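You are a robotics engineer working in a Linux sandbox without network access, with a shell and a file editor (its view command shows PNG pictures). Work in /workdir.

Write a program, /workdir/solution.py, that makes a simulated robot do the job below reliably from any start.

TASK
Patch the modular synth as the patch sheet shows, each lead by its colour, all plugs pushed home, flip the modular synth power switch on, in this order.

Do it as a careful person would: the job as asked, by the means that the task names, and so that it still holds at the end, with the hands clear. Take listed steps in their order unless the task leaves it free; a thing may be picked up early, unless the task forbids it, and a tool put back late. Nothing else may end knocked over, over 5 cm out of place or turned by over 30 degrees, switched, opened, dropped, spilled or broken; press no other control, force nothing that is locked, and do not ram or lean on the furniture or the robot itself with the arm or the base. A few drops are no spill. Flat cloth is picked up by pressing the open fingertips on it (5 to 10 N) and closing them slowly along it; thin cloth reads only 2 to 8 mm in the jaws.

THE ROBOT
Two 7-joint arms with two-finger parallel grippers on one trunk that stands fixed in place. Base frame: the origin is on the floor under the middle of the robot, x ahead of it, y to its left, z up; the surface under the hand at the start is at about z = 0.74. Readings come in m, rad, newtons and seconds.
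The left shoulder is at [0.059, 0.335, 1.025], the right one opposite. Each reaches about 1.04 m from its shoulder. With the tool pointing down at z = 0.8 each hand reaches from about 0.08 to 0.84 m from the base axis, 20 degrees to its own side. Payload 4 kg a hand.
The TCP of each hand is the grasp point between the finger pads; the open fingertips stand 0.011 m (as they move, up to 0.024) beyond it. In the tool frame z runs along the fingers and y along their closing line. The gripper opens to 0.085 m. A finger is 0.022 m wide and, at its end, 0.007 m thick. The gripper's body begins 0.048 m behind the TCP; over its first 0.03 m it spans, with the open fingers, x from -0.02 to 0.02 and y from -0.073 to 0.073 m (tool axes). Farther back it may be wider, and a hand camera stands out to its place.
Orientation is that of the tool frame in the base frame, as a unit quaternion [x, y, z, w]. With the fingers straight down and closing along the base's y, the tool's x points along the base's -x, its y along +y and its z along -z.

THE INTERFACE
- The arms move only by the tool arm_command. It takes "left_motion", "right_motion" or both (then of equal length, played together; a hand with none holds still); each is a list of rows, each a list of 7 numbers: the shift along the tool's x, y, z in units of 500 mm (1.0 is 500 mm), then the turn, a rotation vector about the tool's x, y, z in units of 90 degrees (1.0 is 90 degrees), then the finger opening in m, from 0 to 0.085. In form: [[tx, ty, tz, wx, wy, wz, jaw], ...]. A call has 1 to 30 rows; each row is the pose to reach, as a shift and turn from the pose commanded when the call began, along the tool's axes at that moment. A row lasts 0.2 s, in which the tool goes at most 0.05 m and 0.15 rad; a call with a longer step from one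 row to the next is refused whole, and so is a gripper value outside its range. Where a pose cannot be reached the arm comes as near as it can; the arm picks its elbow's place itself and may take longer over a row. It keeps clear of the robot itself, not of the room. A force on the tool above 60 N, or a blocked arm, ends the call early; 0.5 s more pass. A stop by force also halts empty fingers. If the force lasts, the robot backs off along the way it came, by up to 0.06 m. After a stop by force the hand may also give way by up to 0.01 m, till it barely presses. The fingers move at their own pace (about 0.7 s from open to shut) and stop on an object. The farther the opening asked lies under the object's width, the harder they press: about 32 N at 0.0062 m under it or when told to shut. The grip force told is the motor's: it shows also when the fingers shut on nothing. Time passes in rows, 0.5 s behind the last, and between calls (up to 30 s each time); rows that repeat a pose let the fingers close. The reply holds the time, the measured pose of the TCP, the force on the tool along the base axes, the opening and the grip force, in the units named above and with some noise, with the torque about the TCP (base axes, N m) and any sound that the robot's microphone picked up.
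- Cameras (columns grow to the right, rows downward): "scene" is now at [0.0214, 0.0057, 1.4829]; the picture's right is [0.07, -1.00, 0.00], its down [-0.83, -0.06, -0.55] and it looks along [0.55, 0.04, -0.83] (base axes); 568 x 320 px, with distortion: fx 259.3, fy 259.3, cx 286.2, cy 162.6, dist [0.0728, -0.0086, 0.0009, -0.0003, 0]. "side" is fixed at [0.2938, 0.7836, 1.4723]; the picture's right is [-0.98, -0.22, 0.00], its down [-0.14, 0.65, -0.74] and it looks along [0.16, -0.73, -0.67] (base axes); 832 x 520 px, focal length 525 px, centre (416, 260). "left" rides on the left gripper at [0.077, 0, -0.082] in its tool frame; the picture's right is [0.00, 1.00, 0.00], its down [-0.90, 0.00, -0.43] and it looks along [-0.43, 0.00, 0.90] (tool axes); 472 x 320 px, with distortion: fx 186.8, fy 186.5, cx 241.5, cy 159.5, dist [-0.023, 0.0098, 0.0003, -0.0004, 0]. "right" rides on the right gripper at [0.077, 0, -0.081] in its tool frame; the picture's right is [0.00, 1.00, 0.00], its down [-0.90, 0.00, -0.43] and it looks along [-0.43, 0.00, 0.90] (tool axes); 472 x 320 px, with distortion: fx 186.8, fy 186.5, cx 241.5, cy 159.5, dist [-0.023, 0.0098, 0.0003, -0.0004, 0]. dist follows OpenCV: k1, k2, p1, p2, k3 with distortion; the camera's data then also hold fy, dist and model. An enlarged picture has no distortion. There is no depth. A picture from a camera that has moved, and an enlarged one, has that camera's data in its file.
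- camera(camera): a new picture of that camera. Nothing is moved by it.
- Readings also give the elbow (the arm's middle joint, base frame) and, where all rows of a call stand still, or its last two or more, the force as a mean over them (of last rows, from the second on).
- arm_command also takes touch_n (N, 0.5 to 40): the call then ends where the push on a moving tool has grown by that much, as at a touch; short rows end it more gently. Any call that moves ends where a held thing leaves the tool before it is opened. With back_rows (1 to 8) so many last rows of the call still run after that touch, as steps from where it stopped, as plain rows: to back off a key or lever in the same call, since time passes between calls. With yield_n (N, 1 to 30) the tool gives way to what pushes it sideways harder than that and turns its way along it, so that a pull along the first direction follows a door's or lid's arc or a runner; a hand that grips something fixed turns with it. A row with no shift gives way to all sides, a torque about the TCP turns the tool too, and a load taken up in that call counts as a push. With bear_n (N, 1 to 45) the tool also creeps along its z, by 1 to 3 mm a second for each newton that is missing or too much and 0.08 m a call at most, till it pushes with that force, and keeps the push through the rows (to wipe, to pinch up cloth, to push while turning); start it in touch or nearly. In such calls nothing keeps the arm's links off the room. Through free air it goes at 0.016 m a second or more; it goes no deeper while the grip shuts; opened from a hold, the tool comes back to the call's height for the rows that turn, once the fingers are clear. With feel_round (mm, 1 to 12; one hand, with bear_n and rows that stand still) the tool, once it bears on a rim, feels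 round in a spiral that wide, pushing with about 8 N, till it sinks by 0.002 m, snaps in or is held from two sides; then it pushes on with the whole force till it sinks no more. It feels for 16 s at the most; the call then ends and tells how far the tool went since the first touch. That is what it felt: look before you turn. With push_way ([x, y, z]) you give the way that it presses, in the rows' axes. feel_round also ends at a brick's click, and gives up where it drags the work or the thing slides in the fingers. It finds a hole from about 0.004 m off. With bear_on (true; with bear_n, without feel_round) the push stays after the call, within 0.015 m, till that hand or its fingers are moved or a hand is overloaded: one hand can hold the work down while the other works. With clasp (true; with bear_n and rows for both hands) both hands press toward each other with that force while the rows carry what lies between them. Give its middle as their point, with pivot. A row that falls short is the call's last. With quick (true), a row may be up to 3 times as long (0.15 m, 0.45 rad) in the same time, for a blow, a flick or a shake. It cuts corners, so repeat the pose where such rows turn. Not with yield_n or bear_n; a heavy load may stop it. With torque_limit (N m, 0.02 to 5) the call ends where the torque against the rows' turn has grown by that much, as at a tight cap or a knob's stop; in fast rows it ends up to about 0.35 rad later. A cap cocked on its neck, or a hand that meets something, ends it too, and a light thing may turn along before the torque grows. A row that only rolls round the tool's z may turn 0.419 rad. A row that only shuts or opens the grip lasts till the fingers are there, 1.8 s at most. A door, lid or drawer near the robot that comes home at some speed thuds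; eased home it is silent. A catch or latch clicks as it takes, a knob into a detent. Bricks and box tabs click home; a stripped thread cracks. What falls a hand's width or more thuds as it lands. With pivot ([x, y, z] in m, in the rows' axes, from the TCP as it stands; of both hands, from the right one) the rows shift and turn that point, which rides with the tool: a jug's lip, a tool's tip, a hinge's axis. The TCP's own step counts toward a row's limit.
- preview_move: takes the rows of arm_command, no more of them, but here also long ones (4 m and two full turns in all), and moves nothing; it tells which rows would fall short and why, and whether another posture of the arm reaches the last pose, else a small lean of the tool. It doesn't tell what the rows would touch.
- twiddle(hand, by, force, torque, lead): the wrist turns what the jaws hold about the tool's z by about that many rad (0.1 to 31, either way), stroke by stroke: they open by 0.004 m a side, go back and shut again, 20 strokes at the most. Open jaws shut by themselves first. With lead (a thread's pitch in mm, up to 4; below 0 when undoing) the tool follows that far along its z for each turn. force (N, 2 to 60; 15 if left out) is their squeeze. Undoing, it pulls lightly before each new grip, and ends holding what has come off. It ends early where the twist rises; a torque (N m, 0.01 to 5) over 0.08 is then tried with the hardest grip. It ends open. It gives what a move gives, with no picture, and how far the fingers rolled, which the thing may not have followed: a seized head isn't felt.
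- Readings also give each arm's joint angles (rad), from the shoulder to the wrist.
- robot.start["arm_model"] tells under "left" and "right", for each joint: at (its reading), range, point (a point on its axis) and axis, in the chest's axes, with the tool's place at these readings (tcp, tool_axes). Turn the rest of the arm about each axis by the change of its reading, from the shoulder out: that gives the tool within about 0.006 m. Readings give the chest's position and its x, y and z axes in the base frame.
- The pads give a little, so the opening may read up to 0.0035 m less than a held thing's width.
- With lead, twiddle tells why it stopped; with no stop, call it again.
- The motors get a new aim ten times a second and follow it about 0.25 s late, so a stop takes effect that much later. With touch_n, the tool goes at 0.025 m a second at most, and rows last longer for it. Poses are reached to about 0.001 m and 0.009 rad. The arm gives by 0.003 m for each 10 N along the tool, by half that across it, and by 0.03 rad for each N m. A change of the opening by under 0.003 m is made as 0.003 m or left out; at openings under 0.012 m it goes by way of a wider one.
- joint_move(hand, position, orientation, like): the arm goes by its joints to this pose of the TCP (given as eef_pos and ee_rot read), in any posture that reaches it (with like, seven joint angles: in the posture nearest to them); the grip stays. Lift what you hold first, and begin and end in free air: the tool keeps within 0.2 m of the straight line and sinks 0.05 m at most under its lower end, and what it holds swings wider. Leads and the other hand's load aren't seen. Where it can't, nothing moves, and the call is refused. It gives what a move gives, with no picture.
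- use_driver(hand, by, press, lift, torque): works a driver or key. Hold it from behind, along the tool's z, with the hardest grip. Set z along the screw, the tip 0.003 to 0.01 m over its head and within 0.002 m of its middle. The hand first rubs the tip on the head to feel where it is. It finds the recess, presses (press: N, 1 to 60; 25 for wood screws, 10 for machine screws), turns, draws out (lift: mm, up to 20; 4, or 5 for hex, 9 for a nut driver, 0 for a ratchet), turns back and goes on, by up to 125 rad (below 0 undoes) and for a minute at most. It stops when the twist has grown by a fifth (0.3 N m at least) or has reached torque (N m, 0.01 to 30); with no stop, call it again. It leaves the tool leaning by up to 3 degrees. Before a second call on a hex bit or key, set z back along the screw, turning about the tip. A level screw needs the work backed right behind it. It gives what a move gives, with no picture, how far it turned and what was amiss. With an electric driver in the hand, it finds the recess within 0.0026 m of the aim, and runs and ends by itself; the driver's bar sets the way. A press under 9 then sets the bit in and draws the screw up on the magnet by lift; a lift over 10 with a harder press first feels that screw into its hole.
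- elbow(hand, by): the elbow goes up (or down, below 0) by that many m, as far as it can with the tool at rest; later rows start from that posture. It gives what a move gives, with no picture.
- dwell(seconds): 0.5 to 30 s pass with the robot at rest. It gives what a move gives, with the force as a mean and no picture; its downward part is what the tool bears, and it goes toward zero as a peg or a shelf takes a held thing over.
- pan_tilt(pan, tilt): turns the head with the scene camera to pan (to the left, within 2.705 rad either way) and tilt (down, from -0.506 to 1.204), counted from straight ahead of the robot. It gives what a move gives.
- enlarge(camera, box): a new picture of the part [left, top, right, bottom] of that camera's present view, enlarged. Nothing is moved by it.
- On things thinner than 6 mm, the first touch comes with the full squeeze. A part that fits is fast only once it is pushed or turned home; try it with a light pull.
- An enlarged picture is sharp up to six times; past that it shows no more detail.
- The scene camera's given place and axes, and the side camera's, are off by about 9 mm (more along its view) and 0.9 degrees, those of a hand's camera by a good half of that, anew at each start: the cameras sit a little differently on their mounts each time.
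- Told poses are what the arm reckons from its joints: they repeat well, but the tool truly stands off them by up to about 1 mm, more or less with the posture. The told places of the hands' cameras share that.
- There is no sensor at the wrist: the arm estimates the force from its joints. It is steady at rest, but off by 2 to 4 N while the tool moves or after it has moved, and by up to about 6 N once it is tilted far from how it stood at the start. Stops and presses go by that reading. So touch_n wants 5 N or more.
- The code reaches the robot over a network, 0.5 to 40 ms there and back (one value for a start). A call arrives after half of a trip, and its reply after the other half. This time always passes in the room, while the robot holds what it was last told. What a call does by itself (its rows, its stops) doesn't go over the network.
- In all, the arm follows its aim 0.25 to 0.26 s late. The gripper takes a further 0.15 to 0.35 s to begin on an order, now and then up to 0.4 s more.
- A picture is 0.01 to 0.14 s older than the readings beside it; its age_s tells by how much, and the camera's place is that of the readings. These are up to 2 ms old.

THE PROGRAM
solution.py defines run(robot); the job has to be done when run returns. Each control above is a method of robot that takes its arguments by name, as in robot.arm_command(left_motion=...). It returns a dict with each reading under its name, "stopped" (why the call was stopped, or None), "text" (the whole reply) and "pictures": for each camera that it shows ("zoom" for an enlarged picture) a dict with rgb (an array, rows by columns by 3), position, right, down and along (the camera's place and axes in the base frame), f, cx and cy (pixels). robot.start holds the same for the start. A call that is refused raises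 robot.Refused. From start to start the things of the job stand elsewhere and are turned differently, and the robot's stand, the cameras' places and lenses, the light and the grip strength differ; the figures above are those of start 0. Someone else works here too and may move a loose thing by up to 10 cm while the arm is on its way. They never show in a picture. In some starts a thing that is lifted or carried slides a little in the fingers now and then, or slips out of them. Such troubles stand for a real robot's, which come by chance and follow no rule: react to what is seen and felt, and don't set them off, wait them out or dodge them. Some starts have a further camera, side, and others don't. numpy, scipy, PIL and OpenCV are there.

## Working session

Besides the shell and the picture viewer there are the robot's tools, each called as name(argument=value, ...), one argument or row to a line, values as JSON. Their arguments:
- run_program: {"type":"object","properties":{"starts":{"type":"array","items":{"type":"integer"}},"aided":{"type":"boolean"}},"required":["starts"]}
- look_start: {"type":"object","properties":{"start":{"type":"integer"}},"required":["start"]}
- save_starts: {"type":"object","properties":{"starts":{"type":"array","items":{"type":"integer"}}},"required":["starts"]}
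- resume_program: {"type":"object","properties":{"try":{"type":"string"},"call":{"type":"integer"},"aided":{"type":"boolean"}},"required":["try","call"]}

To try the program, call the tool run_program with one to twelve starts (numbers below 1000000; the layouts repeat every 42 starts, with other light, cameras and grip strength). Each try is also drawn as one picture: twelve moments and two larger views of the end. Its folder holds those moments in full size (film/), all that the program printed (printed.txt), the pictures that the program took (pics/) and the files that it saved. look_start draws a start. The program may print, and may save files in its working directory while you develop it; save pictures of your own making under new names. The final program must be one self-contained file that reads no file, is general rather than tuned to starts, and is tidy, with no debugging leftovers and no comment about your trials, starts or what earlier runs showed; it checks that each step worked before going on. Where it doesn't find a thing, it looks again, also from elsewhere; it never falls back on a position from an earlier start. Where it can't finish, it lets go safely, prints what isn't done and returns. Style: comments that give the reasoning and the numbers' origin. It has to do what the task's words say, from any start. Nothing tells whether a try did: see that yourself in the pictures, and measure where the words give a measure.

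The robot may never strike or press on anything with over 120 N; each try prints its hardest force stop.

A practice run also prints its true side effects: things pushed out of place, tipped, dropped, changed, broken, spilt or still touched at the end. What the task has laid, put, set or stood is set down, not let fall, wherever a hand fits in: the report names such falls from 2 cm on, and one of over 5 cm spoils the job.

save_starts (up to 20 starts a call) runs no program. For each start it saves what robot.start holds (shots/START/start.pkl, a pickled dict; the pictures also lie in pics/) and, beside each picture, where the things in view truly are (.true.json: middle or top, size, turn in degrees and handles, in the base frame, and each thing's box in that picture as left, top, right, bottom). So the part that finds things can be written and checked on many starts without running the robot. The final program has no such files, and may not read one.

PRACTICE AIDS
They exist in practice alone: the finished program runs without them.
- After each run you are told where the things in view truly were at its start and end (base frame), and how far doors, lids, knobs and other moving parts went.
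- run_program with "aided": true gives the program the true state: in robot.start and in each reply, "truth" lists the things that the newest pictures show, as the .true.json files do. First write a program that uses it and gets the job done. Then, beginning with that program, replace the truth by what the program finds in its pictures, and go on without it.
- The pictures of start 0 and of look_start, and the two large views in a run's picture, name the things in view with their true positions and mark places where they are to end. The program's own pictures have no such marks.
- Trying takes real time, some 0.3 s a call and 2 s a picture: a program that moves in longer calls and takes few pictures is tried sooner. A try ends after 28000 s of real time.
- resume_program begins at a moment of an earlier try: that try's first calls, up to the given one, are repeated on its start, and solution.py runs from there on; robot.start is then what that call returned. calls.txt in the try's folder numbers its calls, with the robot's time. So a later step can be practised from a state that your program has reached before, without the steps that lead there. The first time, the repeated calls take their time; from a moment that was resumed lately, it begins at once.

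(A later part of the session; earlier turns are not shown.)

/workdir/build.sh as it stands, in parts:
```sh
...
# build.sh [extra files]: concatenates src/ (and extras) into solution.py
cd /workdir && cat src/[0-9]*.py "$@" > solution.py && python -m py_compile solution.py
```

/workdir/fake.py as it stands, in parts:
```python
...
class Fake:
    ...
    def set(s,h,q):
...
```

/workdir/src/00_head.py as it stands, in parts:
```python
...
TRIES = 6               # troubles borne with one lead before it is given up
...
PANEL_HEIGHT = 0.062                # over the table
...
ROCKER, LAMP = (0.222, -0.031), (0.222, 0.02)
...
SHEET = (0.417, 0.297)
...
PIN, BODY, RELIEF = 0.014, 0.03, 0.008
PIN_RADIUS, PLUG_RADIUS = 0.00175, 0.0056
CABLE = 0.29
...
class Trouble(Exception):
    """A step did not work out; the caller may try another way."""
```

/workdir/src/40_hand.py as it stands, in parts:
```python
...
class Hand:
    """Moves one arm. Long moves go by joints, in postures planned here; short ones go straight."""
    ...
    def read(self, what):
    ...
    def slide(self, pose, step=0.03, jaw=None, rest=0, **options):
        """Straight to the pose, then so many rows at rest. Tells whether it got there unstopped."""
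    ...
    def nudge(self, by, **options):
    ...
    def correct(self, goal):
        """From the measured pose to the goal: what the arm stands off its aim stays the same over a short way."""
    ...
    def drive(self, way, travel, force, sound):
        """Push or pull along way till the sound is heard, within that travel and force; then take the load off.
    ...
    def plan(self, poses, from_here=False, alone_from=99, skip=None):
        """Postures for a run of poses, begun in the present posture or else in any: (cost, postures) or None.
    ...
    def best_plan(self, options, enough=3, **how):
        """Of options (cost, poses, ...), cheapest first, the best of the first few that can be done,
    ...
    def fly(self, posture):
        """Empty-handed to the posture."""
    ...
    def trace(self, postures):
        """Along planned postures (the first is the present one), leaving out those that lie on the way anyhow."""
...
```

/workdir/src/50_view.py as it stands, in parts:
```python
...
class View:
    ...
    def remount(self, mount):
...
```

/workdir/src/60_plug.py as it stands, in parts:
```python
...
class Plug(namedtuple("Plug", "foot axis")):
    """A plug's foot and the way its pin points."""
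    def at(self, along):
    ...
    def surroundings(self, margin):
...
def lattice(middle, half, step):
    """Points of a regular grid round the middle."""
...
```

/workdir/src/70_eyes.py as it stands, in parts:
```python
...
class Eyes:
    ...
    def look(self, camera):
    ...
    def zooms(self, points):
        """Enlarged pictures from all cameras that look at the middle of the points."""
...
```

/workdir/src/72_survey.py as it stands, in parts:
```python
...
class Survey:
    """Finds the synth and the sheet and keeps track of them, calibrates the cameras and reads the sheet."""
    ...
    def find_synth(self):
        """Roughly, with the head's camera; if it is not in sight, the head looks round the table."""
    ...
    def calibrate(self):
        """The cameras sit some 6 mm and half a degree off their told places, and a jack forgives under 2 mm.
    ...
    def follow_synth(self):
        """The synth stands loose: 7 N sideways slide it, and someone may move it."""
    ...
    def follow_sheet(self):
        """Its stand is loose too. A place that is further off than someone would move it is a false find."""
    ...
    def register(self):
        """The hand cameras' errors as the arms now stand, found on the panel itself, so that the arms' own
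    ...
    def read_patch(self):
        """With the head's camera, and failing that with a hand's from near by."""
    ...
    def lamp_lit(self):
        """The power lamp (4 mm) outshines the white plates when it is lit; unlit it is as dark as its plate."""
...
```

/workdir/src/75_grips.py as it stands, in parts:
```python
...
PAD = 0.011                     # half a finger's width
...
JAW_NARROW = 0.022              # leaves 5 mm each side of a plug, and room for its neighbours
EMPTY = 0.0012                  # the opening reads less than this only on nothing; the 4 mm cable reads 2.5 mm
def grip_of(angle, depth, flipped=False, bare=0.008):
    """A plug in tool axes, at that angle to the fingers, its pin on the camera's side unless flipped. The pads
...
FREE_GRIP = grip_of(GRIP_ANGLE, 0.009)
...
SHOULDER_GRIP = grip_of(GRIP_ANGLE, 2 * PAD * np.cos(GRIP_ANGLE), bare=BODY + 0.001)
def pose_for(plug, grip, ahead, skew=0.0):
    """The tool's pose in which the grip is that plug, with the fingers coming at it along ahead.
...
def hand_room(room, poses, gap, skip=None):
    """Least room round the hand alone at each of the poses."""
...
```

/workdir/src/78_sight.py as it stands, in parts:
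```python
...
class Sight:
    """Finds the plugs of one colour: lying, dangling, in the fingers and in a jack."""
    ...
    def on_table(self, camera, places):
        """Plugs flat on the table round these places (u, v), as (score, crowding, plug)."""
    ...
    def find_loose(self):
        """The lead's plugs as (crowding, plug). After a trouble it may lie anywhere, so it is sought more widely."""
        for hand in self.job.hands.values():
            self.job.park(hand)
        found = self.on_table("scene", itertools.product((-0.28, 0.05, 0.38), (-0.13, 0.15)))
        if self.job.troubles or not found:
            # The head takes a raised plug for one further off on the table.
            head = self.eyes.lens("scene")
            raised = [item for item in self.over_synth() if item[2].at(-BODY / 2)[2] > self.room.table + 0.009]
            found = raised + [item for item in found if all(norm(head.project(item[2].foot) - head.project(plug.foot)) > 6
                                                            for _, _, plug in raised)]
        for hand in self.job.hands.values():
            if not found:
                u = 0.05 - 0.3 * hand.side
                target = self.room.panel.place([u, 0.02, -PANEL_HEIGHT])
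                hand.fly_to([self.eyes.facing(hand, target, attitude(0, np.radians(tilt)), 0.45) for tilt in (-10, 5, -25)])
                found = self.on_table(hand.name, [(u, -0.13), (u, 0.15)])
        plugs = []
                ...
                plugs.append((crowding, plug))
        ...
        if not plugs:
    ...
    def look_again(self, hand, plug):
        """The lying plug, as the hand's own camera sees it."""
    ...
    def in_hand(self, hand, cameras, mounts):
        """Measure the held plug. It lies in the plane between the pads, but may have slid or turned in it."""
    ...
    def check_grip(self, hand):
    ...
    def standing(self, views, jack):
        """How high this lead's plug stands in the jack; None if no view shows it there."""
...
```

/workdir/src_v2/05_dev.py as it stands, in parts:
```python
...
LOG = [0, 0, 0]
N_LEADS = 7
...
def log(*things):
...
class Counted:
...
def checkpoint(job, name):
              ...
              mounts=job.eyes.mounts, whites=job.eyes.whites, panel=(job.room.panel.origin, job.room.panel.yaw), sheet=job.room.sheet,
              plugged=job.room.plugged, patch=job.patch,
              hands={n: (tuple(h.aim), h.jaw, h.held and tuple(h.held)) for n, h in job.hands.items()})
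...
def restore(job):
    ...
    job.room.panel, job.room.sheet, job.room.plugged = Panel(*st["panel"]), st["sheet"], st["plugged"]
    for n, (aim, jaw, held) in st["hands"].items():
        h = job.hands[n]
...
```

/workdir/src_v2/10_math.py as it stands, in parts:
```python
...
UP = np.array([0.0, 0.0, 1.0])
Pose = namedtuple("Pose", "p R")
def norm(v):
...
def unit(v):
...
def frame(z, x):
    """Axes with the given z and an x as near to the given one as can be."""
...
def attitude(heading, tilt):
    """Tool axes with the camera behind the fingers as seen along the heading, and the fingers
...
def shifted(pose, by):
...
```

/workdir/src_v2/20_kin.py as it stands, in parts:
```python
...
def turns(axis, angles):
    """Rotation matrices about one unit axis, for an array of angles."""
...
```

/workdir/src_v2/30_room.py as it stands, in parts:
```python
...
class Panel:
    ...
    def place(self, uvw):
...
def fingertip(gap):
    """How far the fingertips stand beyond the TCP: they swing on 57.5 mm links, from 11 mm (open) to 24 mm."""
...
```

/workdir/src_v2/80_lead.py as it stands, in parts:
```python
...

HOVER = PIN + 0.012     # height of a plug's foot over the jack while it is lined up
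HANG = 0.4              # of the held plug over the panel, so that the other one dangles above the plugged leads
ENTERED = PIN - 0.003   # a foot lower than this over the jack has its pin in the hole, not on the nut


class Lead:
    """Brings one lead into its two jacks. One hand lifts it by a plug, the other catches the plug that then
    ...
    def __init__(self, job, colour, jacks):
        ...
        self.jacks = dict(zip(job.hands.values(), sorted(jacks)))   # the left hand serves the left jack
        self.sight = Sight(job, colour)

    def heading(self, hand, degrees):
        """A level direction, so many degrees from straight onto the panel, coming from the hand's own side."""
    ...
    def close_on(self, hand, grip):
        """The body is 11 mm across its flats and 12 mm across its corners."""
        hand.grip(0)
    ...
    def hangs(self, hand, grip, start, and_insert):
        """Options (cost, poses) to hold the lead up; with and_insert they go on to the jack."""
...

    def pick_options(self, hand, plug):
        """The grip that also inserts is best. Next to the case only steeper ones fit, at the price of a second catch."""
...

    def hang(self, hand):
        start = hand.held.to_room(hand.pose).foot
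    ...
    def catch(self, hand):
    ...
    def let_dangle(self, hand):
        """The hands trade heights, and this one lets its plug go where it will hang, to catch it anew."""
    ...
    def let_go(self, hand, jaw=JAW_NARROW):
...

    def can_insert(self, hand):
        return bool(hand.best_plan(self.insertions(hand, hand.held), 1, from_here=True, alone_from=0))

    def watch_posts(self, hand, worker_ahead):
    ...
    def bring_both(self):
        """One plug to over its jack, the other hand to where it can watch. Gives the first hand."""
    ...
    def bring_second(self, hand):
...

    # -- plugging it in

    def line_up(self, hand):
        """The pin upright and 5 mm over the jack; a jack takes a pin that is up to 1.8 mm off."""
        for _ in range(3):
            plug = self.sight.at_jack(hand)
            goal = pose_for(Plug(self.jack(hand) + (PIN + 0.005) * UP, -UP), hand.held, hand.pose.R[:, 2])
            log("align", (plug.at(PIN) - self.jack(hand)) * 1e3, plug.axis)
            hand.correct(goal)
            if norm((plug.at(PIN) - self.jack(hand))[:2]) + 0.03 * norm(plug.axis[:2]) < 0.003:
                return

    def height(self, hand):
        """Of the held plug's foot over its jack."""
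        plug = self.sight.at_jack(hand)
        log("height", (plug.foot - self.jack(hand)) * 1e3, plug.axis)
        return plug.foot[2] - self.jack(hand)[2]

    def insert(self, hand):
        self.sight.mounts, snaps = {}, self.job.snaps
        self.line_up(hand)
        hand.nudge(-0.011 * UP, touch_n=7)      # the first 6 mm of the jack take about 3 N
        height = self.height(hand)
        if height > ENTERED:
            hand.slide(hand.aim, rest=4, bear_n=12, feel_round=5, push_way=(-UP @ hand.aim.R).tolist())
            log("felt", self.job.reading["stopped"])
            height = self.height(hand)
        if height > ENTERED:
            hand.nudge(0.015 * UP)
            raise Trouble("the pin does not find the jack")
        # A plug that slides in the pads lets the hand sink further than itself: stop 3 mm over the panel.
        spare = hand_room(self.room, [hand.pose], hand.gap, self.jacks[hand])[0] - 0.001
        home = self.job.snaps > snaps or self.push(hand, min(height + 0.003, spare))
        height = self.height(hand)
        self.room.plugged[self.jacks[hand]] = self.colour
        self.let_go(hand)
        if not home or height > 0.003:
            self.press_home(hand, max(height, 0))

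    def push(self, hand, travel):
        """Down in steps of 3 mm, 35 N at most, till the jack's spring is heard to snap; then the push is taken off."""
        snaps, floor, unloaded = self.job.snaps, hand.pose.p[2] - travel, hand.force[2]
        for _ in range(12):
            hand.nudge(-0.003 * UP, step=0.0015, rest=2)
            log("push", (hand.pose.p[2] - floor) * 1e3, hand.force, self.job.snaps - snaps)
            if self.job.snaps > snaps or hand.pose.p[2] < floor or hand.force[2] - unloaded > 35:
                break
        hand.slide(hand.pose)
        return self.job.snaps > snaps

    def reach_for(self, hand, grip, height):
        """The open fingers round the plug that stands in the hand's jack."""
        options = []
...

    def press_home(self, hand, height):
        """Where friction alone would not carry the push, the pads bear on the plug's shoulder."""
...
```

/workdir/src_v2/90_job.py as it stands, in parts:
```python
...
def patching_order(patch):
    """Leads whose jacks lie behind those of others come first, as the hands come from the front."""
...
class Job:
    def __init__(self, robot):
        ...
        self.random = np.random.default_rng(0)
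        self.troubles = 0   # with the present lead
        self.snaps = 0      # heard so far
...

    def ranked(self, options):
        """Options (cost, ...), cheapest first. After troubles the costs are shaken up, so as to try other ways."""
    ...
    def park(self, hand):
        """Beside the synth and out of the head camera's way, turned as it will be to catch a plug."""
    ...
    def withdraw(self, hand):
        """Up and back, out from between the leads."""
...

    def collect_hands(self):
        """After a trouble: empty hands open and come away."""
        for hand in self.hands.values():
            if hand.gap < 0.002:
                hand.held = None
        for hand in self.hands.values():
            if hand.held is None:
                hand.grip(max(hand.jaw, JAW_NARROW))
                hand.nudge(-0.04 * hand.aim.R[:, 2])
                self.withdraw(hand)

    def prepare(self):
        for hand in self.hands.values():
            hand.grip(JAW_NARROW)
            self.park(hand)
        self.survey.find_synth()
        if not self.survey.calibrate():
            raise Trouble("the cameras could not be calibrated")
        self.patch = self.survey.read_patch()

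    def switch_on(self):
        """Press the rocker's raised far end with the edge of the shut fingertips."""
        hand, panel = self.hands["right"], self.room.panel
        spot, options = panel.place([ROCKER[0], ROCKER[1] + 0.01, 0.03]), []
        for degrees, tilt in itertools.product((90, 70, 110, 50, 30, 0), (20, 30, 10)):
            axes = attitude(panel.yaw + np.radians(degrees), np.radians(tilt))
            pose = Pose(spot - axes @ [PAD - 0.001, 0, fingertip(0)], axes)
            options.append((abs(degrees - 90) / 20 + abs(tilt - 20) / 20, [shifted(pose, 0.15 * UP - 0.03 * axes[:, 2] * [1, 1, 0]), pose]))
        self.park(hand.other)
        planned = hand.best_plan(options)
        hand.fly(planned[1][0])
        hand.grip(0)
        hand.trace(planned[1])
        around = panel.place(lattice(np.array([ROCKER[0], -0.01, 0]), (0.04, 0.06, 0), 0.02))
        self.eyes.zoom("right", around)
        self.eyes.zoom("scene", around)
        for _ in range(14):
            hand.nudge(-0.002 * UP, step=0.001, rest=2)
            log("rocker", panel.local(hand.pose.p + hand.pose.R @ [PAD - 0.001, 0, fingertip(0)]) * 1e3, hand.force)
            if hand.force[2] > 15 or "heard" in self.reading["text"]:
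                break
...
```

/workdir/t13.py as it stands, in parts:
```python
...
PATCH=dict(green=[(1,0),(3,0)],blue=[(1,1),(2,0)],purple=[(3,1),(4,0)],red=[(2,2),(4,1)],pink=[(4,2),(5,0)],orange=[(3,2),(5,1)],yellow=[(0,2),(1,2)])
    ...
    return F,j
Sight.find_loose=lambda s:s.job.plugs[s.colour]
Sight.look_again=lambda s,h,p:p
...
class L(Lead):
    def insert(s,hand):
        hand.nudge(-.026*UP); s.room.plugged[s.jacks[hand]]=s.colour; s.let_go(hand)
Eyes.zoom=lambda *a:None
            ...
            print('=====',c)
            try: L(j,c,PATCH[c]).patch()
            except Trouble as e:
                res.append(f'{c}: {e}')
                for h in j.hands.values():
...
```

```bash
cd /workdir && python - <<'E'
s=open('src/80_lead.py').read()
def cut(a,b):
    i=s.index(a); j=s.index(b,i); return i,j
def rep(a,b,new):
    global s
    i,j=cut(a,b); s=s[:i]+new+s[j:]
def sub(a,b):
    global s
    assert a in s,a; s=s.replace(a,b,1)
sub('''HOVER = PIN + 0.012     # height of a plug's foot over the jack while it is lined up''','''HOVER = PIN + 0.016     # height of a plug's foot over the jack before it is lined up; its grip may be 12 mm out''')
sub('''ENTERED = PIN - 0.003   # a foot lower than this over the jack has its pin in the hole, not on the nut
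''','''Pick = namedtuple("Pick", "cost poses hand plug grip ahead skew jaw way_up")
''')
sub('''        self.sight = Sight(job, colour)
''','''        self.sight = Sight(job, colour)
        self.mounts = self.eyes.mounts
''')
sub('''        """The body is 11 mm across its flats and 12 mm across its corners."""''','''        """The body is 11 mm across its flats and 12 mm across its corners; more means another lead's cable too."""''')
rep('    def pick_options','    def hang(self','''    def pinned_at(self, plugs):
        """Where the lead runs under the sheet's stand, or so near that it may; else None. It lies within 25 mm
        of the line between its plugs, and within 60 mm of one plug's own line."""
        foot, axes = self.room.sheet
        far_end, wave = (plugs[1].foot, 0.025) if len(plugs) == 2 else (plugs[0].at(-CABLE - 2 * BODY), 0.06)
        line = np.linspace(plugs[0].foot, far_end, 30) - foot
        along = line @ axes[0]
        outside = np.maximum(abs(along) - SHEET[0] / 2, line @ unit(axes[2] * [1, 1, 0]))
        return foot + np.clip(along[outside.argmin()], -SHEET[0] / 2, SHEET[0] / 2) * axes[0] if outside.min() < wave else None

    def ways_up(self, plug, pinned):
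        """Options (cost, shifts) from the grip to where the lead can be lifted. The stand is so light that a lead
        would tip it over, so one that is pinned is first drawn out low, best away from the stand's corner."""
        if pinned is None:
            return [(0, [0.06 * UP])]
        foot, (along, _, facing) = self.room.sheet
        aside, front = along * np.sign((plug.foot - pinned) @ along), unit(facing * [1, 1, 0])
        length = min(norm(plug.foot - pinned) + 0.09, CABLE + 2 * (BODY + PIN))
        return [(6 * (aside @ (pinned - foot) < 0) + 2 * abs(angle - 0.8) + 20 * height,
                 [0.02 * UP, (pinned - plug.foot + length * (np.cos(angle) * front + np.sin(angle) * aside)) * [1, 1, 0] + height * UP])
                for angle, height in itertools.product((0.8, 0.35, 1.15), (0.02, 0.06, 0.1))]

    def pick_options(self, hand, plug, crowding, pinned, awkward):
        """The grip that also inserts is best. Next to the case only steeper ones fit, at the price of a second catch.
        Awkward ones stand askew, which reaches further, or come at a raised plug from the side."""
        raised = plug.at(-BODY / 2)[2] > self.room.table + 0.009
        down = frame(plug.axis, -UP)[:, 0]
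        ways = [(0, down, 0)]
        if awkward:
            ways += [(2 + 5 * abs(skew), down, skew) for skew in (-0.55, -0.3, 0.3, 0.55)]
            ways += [(abs(roll), turns(plug.axis, roll) @ down, 0) for roll in np.radians(np.r_[-150:0:30, 30:181:30]) if raised]
        options = []
        for (degrees, flipped), (cost, ahead, skew) in itertools.product(((40, 0), (65, 0), (90, 0), (90, 1), (65, 1)), ways):
            grip, jaw = grip_of(np.radians(degrees), PLUG_RADIUS - 0.001, flipped), JAW_NARROW + 0.022 * abs(skew)
            pose = shifted(pose_for(plug, grip, ahead, skew), 0.005 * raised * UP)      # fingertips may touch the panel
            room = hand_room(self.room, [pose], jaw)[0]
            come = [shifted(pose, -0.09 * ahead), pose]
            if room < 0.002 or pose.R[2, 2] > -0.3 or not hand.plan(come, alone_from=0):
                continue
            cost += flipped + 100 * max(0, 0.012 - room) + 4 * max(0, -hand.side * plug.foot[1]) + 25 * crowding
            lifts = (way for way in sorted(self.ways_up(plug, pinned), key=lambda way: way[0])
                     if hand.plan([pose] + [shifted(pose, by) for by in way[1]], alone_from=0))
            for (lift_cost, shifts), and_insert in itertools.product(itertools.islice(lifts, 1), {degrees == 40, False}):
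                poses = come + [shifted(pose, by) for by in shifts]
                options += [Pick(cost + lift_cost + more + 5 * (not and_insert), poses + onward, hand, plug, grip, ahead, skew, jaw, shifts)
                            for more, onward in self.hangs(hand, grip, plug.foot + shifts[-1], and_insert)]
        return options

    def choose_pick(self):
        """(first posture, Pick). Awkward ways are looked into only where the plain ones come dear or have failed."""
        found = self.sight.find_loose()
        self.job.survey.follow_sheet()
        pinned = self.pinned_at([plug for _, plug in found])
        for awkward in (self.job.troubles > 1, True):
            plans = [hand.best_plan([option for crowding, plug in found for option in self.pick_options(hand, plug, crowding, pinned, awkward)],
                                    alone_from=0) for hand in self.jacks]
            cost, postures, option = min(filter(None, plans), key=lambda plan: plan[0], default=(np.inf, None, None))
            if awkward or cost < 15:
                break
        if not option:
            raise Trouble("no hand can get at the lead")
        log("pick", option[2].name, cost, option[3], "skew", option[6], "pinned", pinned is not None, option[8][-1], option[4].axis)
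        return postures[0], Pick(*option)

    def pick(self):
        posture, (_, _, hand, plug, grip, ahead, skew, jaw, way_up) = self.choose_pick()
        self.job.park(hand.other)
        hand.grip(jaw)
        hand.fly(posture)
        for height in (0.03, 0.012):
            plug = self.sight.look_again(hand, plug)
            pose = pose_for(plug, grip, ahead, skew)
            hand.slide(shifted(pose, -height * ahead))
        hand.nudge(0.017 * ahead, touch_n=5)
        log("touch", hand.pose.p - pose.p, bool(self.job.reading["stopped"]), hand.force)
        hand.nudge(-0.0015 * ahead)     # closing, the fingertips move forward by about 1 mm
        self.close_on(hand, grip)
        hand.nudge(way_up[0], step=0.015)
        for by in way_up[1:]:
            drag = hand.plan([shifted(pose, by)], from_here=True)
            hand.trace(drag[1]) if drag else hand.slide(shifted(pose, by))

''')
sub('''    def can_insert(self, hand):
        return bool(hand.best_plan(''','''    def can_insert(self, hand):
        """Not if the plug has slid so far that the pads have only its pin or cable."""
        return hand.gap > 0.009 and bool(hand.best_plan(''')
rep('    # -- plugging it in','    def reach_for','''    # -- plugging it in

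    def measure(self, hand):
        """The held plug as both hands' cameras show it, counted from its jack."""
        plug = self.sight.in_hand(hand, self.job.hands, self.mounts)
        return Plug(plug.foot - self.jack(hand), plug.axis)

    def line_up(self, hand):
        """The pin upright and 5 mm over the jack. A jack takes a pin that is 1.8 mm off, and a last correction
        of under 3 mm comes true to well within that."""
        for _ in range(4):
            plug = self.measure(hand)
            log("align", plug.at(PIN) * 1e3, plug.axis)
            hand.correct(pose_for(Plug(self.jack(hand) + (PIN + 0.005) * UP, -UP), hand.held, hand.pose.R[:, 2]))
            if norm(plug.at(PIN)[:2]) + BODY * norm(plug.axis[:2]) < 0.003:
                return

    def entered(self, hand):
        """The height of the plug's foot if its pin is 3 mm or more down the hole, not on the nut or tipped over; else None."""
        plug = self.measure(hand)
        log("height", plug.foot * 1e3, plug.axis)
        return plug.foot[2] if plug.foot[2] < PIN - 0.003 and norm(plug.foot[:2]) < 0.004 and norm(plug.axis[:2]) < 0.14 else None

    def insert(self, hand):
        """The jack's spring is heard to snap behind the pin's tip when the plug is home."""
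        jack, snaps = self.jacks[hand], self.job.heard["snap"]
        self.mounts = self.job.survey.register()
        self.line_up(hand)
        hand.nudge(-0.011 * UP, touch_n=7)      # the first 6 mm of the jack take about 3 N
        height = self.entered(hand)
        if height is None:
            hand.slide(hand.aim, rest=4, bear_n=12, feel_round=5, push_way=(-UP @ hand.aim.R).tolist())
            log("felt", self.job.reading["stopped"])
            height = self.entered(hand)
        home = self.job.heard["snap"] > snaps
        if height is None and not home:
            hand.nudge(0.02 * UP)
            raise Trouble("the pin does not find the jack")
        self.room.plugged[jack] = self.colour
        # From about 21 N the plug slides in the pads, and the hand sinks further than it: keep that off the panel.
        spare = hand_room(self.room, [hand.pose], hand.gap, jack)[0] - 0.001
        if home or hand.drive(-UP, min(height + 0.004, spare), 26, "snap"):
            self.job.home.add(jack)
        self.let_go(hand)

''')
i=s.index('    def press_home')
s=s[:i]+'''    def height(self, hand):
        """Of the plug that stands in the hand's jack; None if it is not there."""
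        views = self.eyes.zooms(Plug(self.jack(hand), -UP).surroundings(0.04))
        for view in views:
            view.remount(self.mounts[view.camera])
        return self.sight.standing(views, self.jacks[hand])

    def press_home(self, hand):
        """Where friction alone would not carry the push, the pads bear on the plug's shoulder. No plug takes over 45 N."""
        jack = self.jacks[hand]
        if hand.held is not None:
            self.let_go(hand)
        height = self.height(hand)
        if height is None:
            del self.room.plugged[jack]
            return
        self.reach_for(hand, SHOULDER_GRIP, max(height, 0) + 0.002)     # a measured height may be 2 mm short
        hand.grip(0)
        log("shoulder", hand.gap)
        snapped = hand.gap > EMPTY and hand.drive(-UP, max(height, 0) + 0.009, 48, "snap")
        self.let_go(hand)
        if not snapped:
            height = self.height(hand)
            if height is None or height > 0.002:
                raise Trouble("the plug does not go home")
        self.job.home.add(jack)

    def unplug(self, hand):
        """The other plug is lost or badly held: begin anew from this one, whose place is known."""
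        jack = self.jacks[hand]
        self.reach_for(hand, FREE_GRIP, 0)
        self.close_on(hand, FREE_GRIP)
        if not hand.drive(UP, 0.012, 40, "pop"):
            self.let_go(hand)
            raise Trouble("the plug does not come out")
        self.job.pulled += 1
        self.job.home.remove(jack)
        del self.room.plugged[jack]
        hand.nudge(0.03 * UP, step=0.01)

    def lay_down(self):
        """Giving up: a lead that is in the air is laid along the front of the synth, not let fall."""
        holding = sorted((hand for hand in self.jacks if hand.held is not None), key=lambda hand: hand.pose.p[2])
        for hand in holding:
            if hand is holding[-1] and not any(jack in self.room.plugged for jack in self.jacks.values()):
                self.job.park(hand.other)
                options = []
                for aside, degrees in itertools.product((0.25, 0.15, 0.32), (90, 60, 120, -90)):
                    foot = self.room.panel.place([0.05 - hand.side * aside, -0.14, 0.012 - PANEL_HEIGHT])
                    pose = pose_for(Plug(foot, -self.heading(hand, degrees)), hand.held, -UP)
                    options.append((len(options), [shifted(pose, 0.25 * UP), pose]))
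                planned = hand.best_plan(options, 1, from_here=True)
                if planned:
                    hand.trace(planned[1])
            self.let_go(hand)
            self.job.withdraw(hand)

    # -- the whole

    def step(self):
        holding = [hand for hand in self.jacks if hand.held is not None]
        to_go = [hand for hand, jack in self.jacks.items() if jack not in self.room.plugged]
        proud = [hand for hand, jack in self.jacks.items() if hand not in to_go and jack not in self.job.home]
        if proud:
            self.press_home(proud[0])
        elif len(to_go) == 1:
            hand = to_go[0]
            if hand.held is None or not self.can_insert(hand):
                return self.unplug(hand.other)
            self.bring_second(hand)
            checkpoint(self.job, "insert2")  #DEV
            self.insert(hand)
        elif not holding:
            self.pick()
        elif len(holding) == 1:
            self.hang(holding[0])
            checkpoint(self.job, "hung")  #DEV
            self.catch(holding[0].other)
        else:
            for hand in holding:
                self.sight.check_grip(hand)
                if not self.can_insert(hand):
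                    return self.let_dangle(hand)
            self.job.survey.follow_synth()
            first = self.bring_both()
            checkpoint(self.job, "insert1")  #DEV
            self.insert(first)

    def patch(self):
        """Each step goes by what the hands hold and what is plugged, so after a trouble it just goes on from there."""
        self.job.troubles = 0
        for _ in range(40):     # a lead takes four steps if all goes well
            if self.job.home.issuperset(self.jacks.values()) or self.job.troubles > TRIES:
                break
            checkpoint(self.job, self.colour)  #DEV
            if not self.job.attempt(self.step):
                self.job.troubles += 1
                self.job.attempt(self.job.collect_hands)
        self.job.attempt(self.lay_down)
        for hand in self.jacks:
            self.job.attempt(self.job.withdraw, hand)


'''
sub('''        found = self.sight.find_loose()
        self.job.survey.follow_sheet()
''','''        found = self.sight.find_loose()
''')
open('src/80_lead.py','w').write(s)

s=open('src/78_sight.py').read()
sub('''            self.job.park(hand)
        found = self.on_table("scene",''','''            self.job.park(hand)
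        self.job.survey.follow_synth()
        self.job.survey.follow_sheet()
        found = self.on_table("scene",''')
open('src/78_sight.py','w').write(s)

s=open('src/90_job.py').read()
rep('        self.troubles = 0','    def ranked','''        self.patch = {}
        self.troubles = 0       # with the present lead
        self.last_trouble = None
        self.heard = Counter()
        self.pulled = 0         # pops that are accounted for
        self.home = set()       # jacks whose plugs are right in
        self.powered = False

    def call(self, control, **arguments):
        try:
            reply = getattr(self.robot, control)(**arguments)
        except self.robot.Refused as refusal:
            raise Trouble(f"{control} was refused ({refusal})")
        self.reading = {**self.reading, **reply}
        sounds = reply["text"].partition("heard")[2].split("\\n")[0]
        self.heard.update(sound for sound in ("snap", "pop", "click") if sound in sounds)
        LOG[0] = self.reading["time_s"]  #DEV
        if sounds: log("HEARD", sounds)  #DEV
        if reply["stopped"] and "touch" not in str(arguments) and "feel" not in str(arguments): log("STOPPED", reply["stopped"])  #DEV
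        return reply

    def attempt(self, step, *arguments):
        try:
            step(*arguments)
            return True
        except Trouble as trouble:
            log("TROUBLE", trouble)
            self.last_trouble = trouble
            return False

''')
i=s.index('    def collect_hands')
s=s[:i]+'''    def collect_hands(self):
        """After a trouble: empty hands open and come away, and the synth is looked for anew."""
        for hand in self.hands.values():
            if hand.gap < EMPTY:
                hand.held = None
        for hand in self.hands.values():
            if hand.held is None:
                hand.grip(max(hand.jaw, JAW_NARROW))
                if hand.pose.p[2] < self.room.table + 0.3:
                    hand.nudge(-0.04 * hand.aim.R[:, 2])
                    self.withdraw(hand)
        if self.patch:
            self.survey.follow_synth()

    def clear_hands(self):
        for hand in self.hands.values():
            hand.grip(JAW_NARROW)
            self.withdraw(hand)
            self.park(hand)

    def prepare(self):
        self.clear_hands()
        self.survey.find_synth()
        self.survey.calibrate()
        self.patch = self.survey.read_patch()

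    def inspect(self):
        """A plug that is pulled from its spring pops. Where that was heard and not meant, or a plug is seen to stand
        well proud, those that are not seen to be home are struck off, to be pressed in or plugged anew."""
        self.clear_hands()
        self.survey.follow_synth()
        popped, self.pulled = self.heard["pop"] > self.pulled, self.heard["pop"]
        for column in (0, 3):
            views = self.eyes.zooms(lattice(self.room.panel.jack((column + 1, 1)) + 0.02 * UP, (0.05, 0.08, 0.03), 0.01))
            for jack in [jack for jack in self.home if column <= jack[0] < column + 3]:
                height = Sight(self, self.room.plugged[jack]).standing(views, jack)
                if popped if height is None else height > (0.0025 if popped else 0.005):
                    log("STRUCK", jack, height)
                    self.home.remove(jack)

    def switch_on(self):
        """Press the rocker's far end, marked ON, with the edge of the shut fingertips. It stands 13 mm over the panel
        and clicks down to 7 mm; no switch takes over 40 N."""
        hand, panel = self.hands["right"], self.room.panel
        spot, options = panel.place([ROCKER[0], ROCKER[1] + 0.01, 0.03]), []
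        for degrees, tilt in itertools.product((90, 70, 110, 50, 30, 0), (20, 30, 10)):
            axes = attitude(panel.yaw + np.radians(degrees), np.radians(tilt))
            pose = Pose(spot - axes @ [PAD - 0.001, 0, fingertip(0)], axes)
            options.append((abs(degrees - 90) / 20 + abs(tilt - 20) / 20, [shifted(pose, 0.15 * UP - 0.03 * axes[:, 2] * [1, 1, 0]), pose]))
        planned = hand.best_plan(options)
        if not planned:
            raise Trouble("the power switch cannot be reached")
        hand.fly(planned[1][0])
        hand.grip(0)
        hand.trace(planned[1])
        hand.nudge(-0.013 * UP, touch_n=6)
        hand.drive(-UP, hand.pose.p[2] - planned[2][1][1].p[2] + 0.026, 45, "click")
        hand.slide(planned[2][1][1])
        self.withdraw(hand)
        self.park(hand)
        if not self.survey.lamp_lit():
            raise Trouble("the power lamp is not lit")
        self.powered = True

    def unpatched(self):
        return [colour for colour in patching_order(self.patch)[:N_LEADS] if not self.home.issuperset(self.patch[colour])]

    def work(self):
        if not restore(self):  #DEV
          if not any(self.attempt(self.prepare) for _ in range(3)):
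            return
        for _ in range(3):
            for colour in self.unpatched():
                log("=====", colour)
                Lead(self, colour, self.patch[colour]).patch()
                if self.heard["pop"] > self.pulled:
                    break       # mend that before more leads shut it in
            self.attempt(self.inspect)
            if not self.unpatched():
                break
        # The power comes last, so it stays off while the patch is not whole.
        for self.troubles in range(4):
            if self.unpatched() or self.attempt(self.switch_on):
                break
            self.attempt(self.collect_hands)


def run(robot):
    robot = Counted(robot)  #DEV
    job = Job(robot)
    job.work()
    job.attempt(job.clear_hands)
    if not job.powered:
        leads = ", ".join(job.unpatched() if job.patch else ["all"]) or "none"
        print(f"Not done: the power is not seen to be on; leads still to be patched: {leads}. Last trouble: {job.last_trouble}.")
    job.eyes.look("scene")  #DEV
    job.eyes.zooms(job.room.panel.place(lattice(np.array([0.04, 0, 0.03]), (0.2, 0.1, 0.06), 0.02)))  #DEV
    log("END", job.powered, job.heard)  #DEV
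'''
open('src/90_job.py','w').write(s)

s=open('src/05_dev.py').read()
sub('plugged=job.room.plugged, patch=job.patch,','plugged=job.room.plugged, patch=job.patch, home=job.home,')
sub('''    for n, (aim''','''    job.home = st.get("home", set(st["plugged"]))
    for n, (aim''')
open('src/05_dev.py','w').write(s)
E
python - <<'E'
import os; os.chdir('/workdir')
s=open('t13.py').read()
s=s.replace("Sight.find_loose=lambda s:s.job.plugs[s.colour]","def _fl(s):\n    for h in s.job.hands.values(): s.job.park(h)\n    return [(0,p) for p in s.job.plugs[s.colour]]\nSight.find_loose=_fl\nSurvey.follow_synth=lambda s:None")
s=s.replace("s.room.plugged[s.jacks[hand]]=s.colour;","s.room.plugged[s.jacks[hand]]=s.colour; s.job.home.add(s.jacks[hand]);")
s=s.replace("""            try: L(j,c,PATCH[c]).patch()
            except Trouble as e:
                res.append(f'{c}: {e}')""","""            L(j,c,PATCH[c]).patch()
            if not j.home.issuperset(PATCH[c]):
                res.append(f'{c}: {j.last_trouble}')""")
s=s.replace("'tr',{","'skew',txt.count('skew')-txt.count('skew 0 '),'pinned',txt.count('pinned True'),'tr',{")
open('t13.py','w').write(s)
E
./build.sh && export OMP_NUM_THREADS=1 && (timeout 500 python t13.py v 20 | grep "pick\|TROUBLE\|sim" & timeout 500 python t13.py v 11 | grep "pick\|TROUBLE\|sim" > v/o2.txt; wait; cat v/o2.txt)
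```

```text
[22s c0 f0] pick left 2.7453 Plug(foot=array([0.5131, 0.36  , 0.7456]), axis=array([ 0.0144,  0.9999, -0.    ])) skew 0 pinned False [0.   0.   0.06] [0.6428 0.     0.766
[73s c0 f0] pick right 4.7902 Plug(foot=array([ 0.4307, -0.084 ,  0.7456]), axis=array([-0.0316,  0.9995,  0.    ])) skew 0 pinned False [0.   0.   0.06] [0.6428 0.     0
[139s c0 f0] pick left 8.901 Plug(foot=array([0.8453, 0.268 , 0.7456]), axis=array([ 0.0346,  0.9994, -0.    ])) skew 0.55 pinned False [0.   0.   0.06] [0.6428 0.     0.
[191s c0 f0] pick right 6.4957 Plug(foot=array([ 0.4774, -0.415 ,  0.7456]), axis=array([-0.0804, -0.9968,  0.    ])) skew 0 pinned False [0.   0.   0.06] [1. 0. 0.]
[255s c0 f0] pick left 7.8787 Plug(foot=array([0.8047, 0.328 , 0.7456]), axis=array([0.0854, 0.9963, 0.    ])) skew 0.3 pinned False [0.   0.   0.06] [0.6428 0.     0.766
[309s c0 f0] pick right 4.4829 Plug(foot=array([ 0.7845, -0.072 ,  0.7456]), axis=array([0.057 , 0.9984, 0.    ])) skew 0 pinned False [0.   0.   0.06] [0.6428 0.     0.7
[378s c0 f0] pick left 2.9489 Plug(foot=array([0.4418, 0.357 , 0.7456]), axis=array([-0.0287,  0.9996,  0.    ])) skew 0 pinned False [0.   0.   0.06] [0.6428 0.     0.76
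20 [ 0.61 -0.06] sim 450 calls 307 cpu 24 short 0 swap 1 nowatch 0 skew 2 pinned 0 tr  
[22s c0 f0] pick left 6.7505 Plug(foot=array([0.3555, 0.288 , 0.7456]), axis=array([ 0.0631,  0.998 , -0.    ])) skew 0 pinned False [0.   0.   0.06] [1. 0. 0.]
[91s c0 f0] pick left 6.8788 Plug(foot=array([ 0.2759, -0.124 ,  0.7456]), axis=array([-0.0144,  0.9999,  0.    ])) skew 0 pinned False [0.   0.   0.06] [1. 0. 0.]
[170s c0 f0] pick left 7.4365 Plug(foot=array([0.6943, 0.2716, 0.7456]), axis=array([ 0.2927,  0.9562, -0.    ])) skew 0 pinned True [-0.1197  0.0455  0.02  ] [1. 0. 0.]
[244s c0 f0] pick right 6.1189 Plug(foot=array([ 0.3216, -0.51  ,  0.7456]), axis=array([-0.0518, -0.9987,  0.    ])) skew 0 pinned False [0.   0.   0.06] [0.6428 0.     
[318s c0 f0] pick left 4.2506 Plug(foot=array([0.6567, 0.4   , 0.7456]), axis=array([0.0854, 0.9963, 0.    ])) skew 0 pinned False [0.   0.   0.06] [0.6428 0.     0.766 ]
[382s c0 f0] pick right 5.0806 Plug(foot=array([ 0.6155, -0.366 ,  0.7456]), axis=array([-0.057 , -0.9984, -0.    ])) skew 0 pinned False [0.   0.   0.06] [0.6428 0.     
[449s c0 f0] pick left 3.5733 Plug(foot=array([0.296 , 0.301 , 0.7456]), axis=array([ 0.0029,  1.    , -0.    ])) skew 0 pinned False [0.   0.   0.06] [0.6428 0.     0.76
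11 [0.47 0.01] sim 503 calls 343 cpu 27 short 0 swap 3 nowatch 0 skew 0 pinned 1 tr  
```

```bash
cd /workdir; wc -l src/*.py; ls runs | tail -20
```

```text
    50 src/00_head.py
    56 src/05_dev.py
    57 src/10_math.py
    79 src/20_kin.py
   161 src/30_room.py
   211 src/40_hand.py
   190 src/50_view.py
    75 src/55_sheet.py
   162 src/60_plug.py
    65 src/70_eyes.py
   124 src/72_survey.py
    65 src/75_grips.py
   152 src/78_sight.py
   453 src/80_lead.py
   176 src/90_job.py
  2076 total
012_start0
012_start9
013_start11
013_start18
013_start19
013_start20
013_start25
013_start28
013_start34
014_start0
015_start0
016_start0
017_start0
018_start0
019_start0
020_start0
020_start14
020_start8
021_start0
022_start0
```

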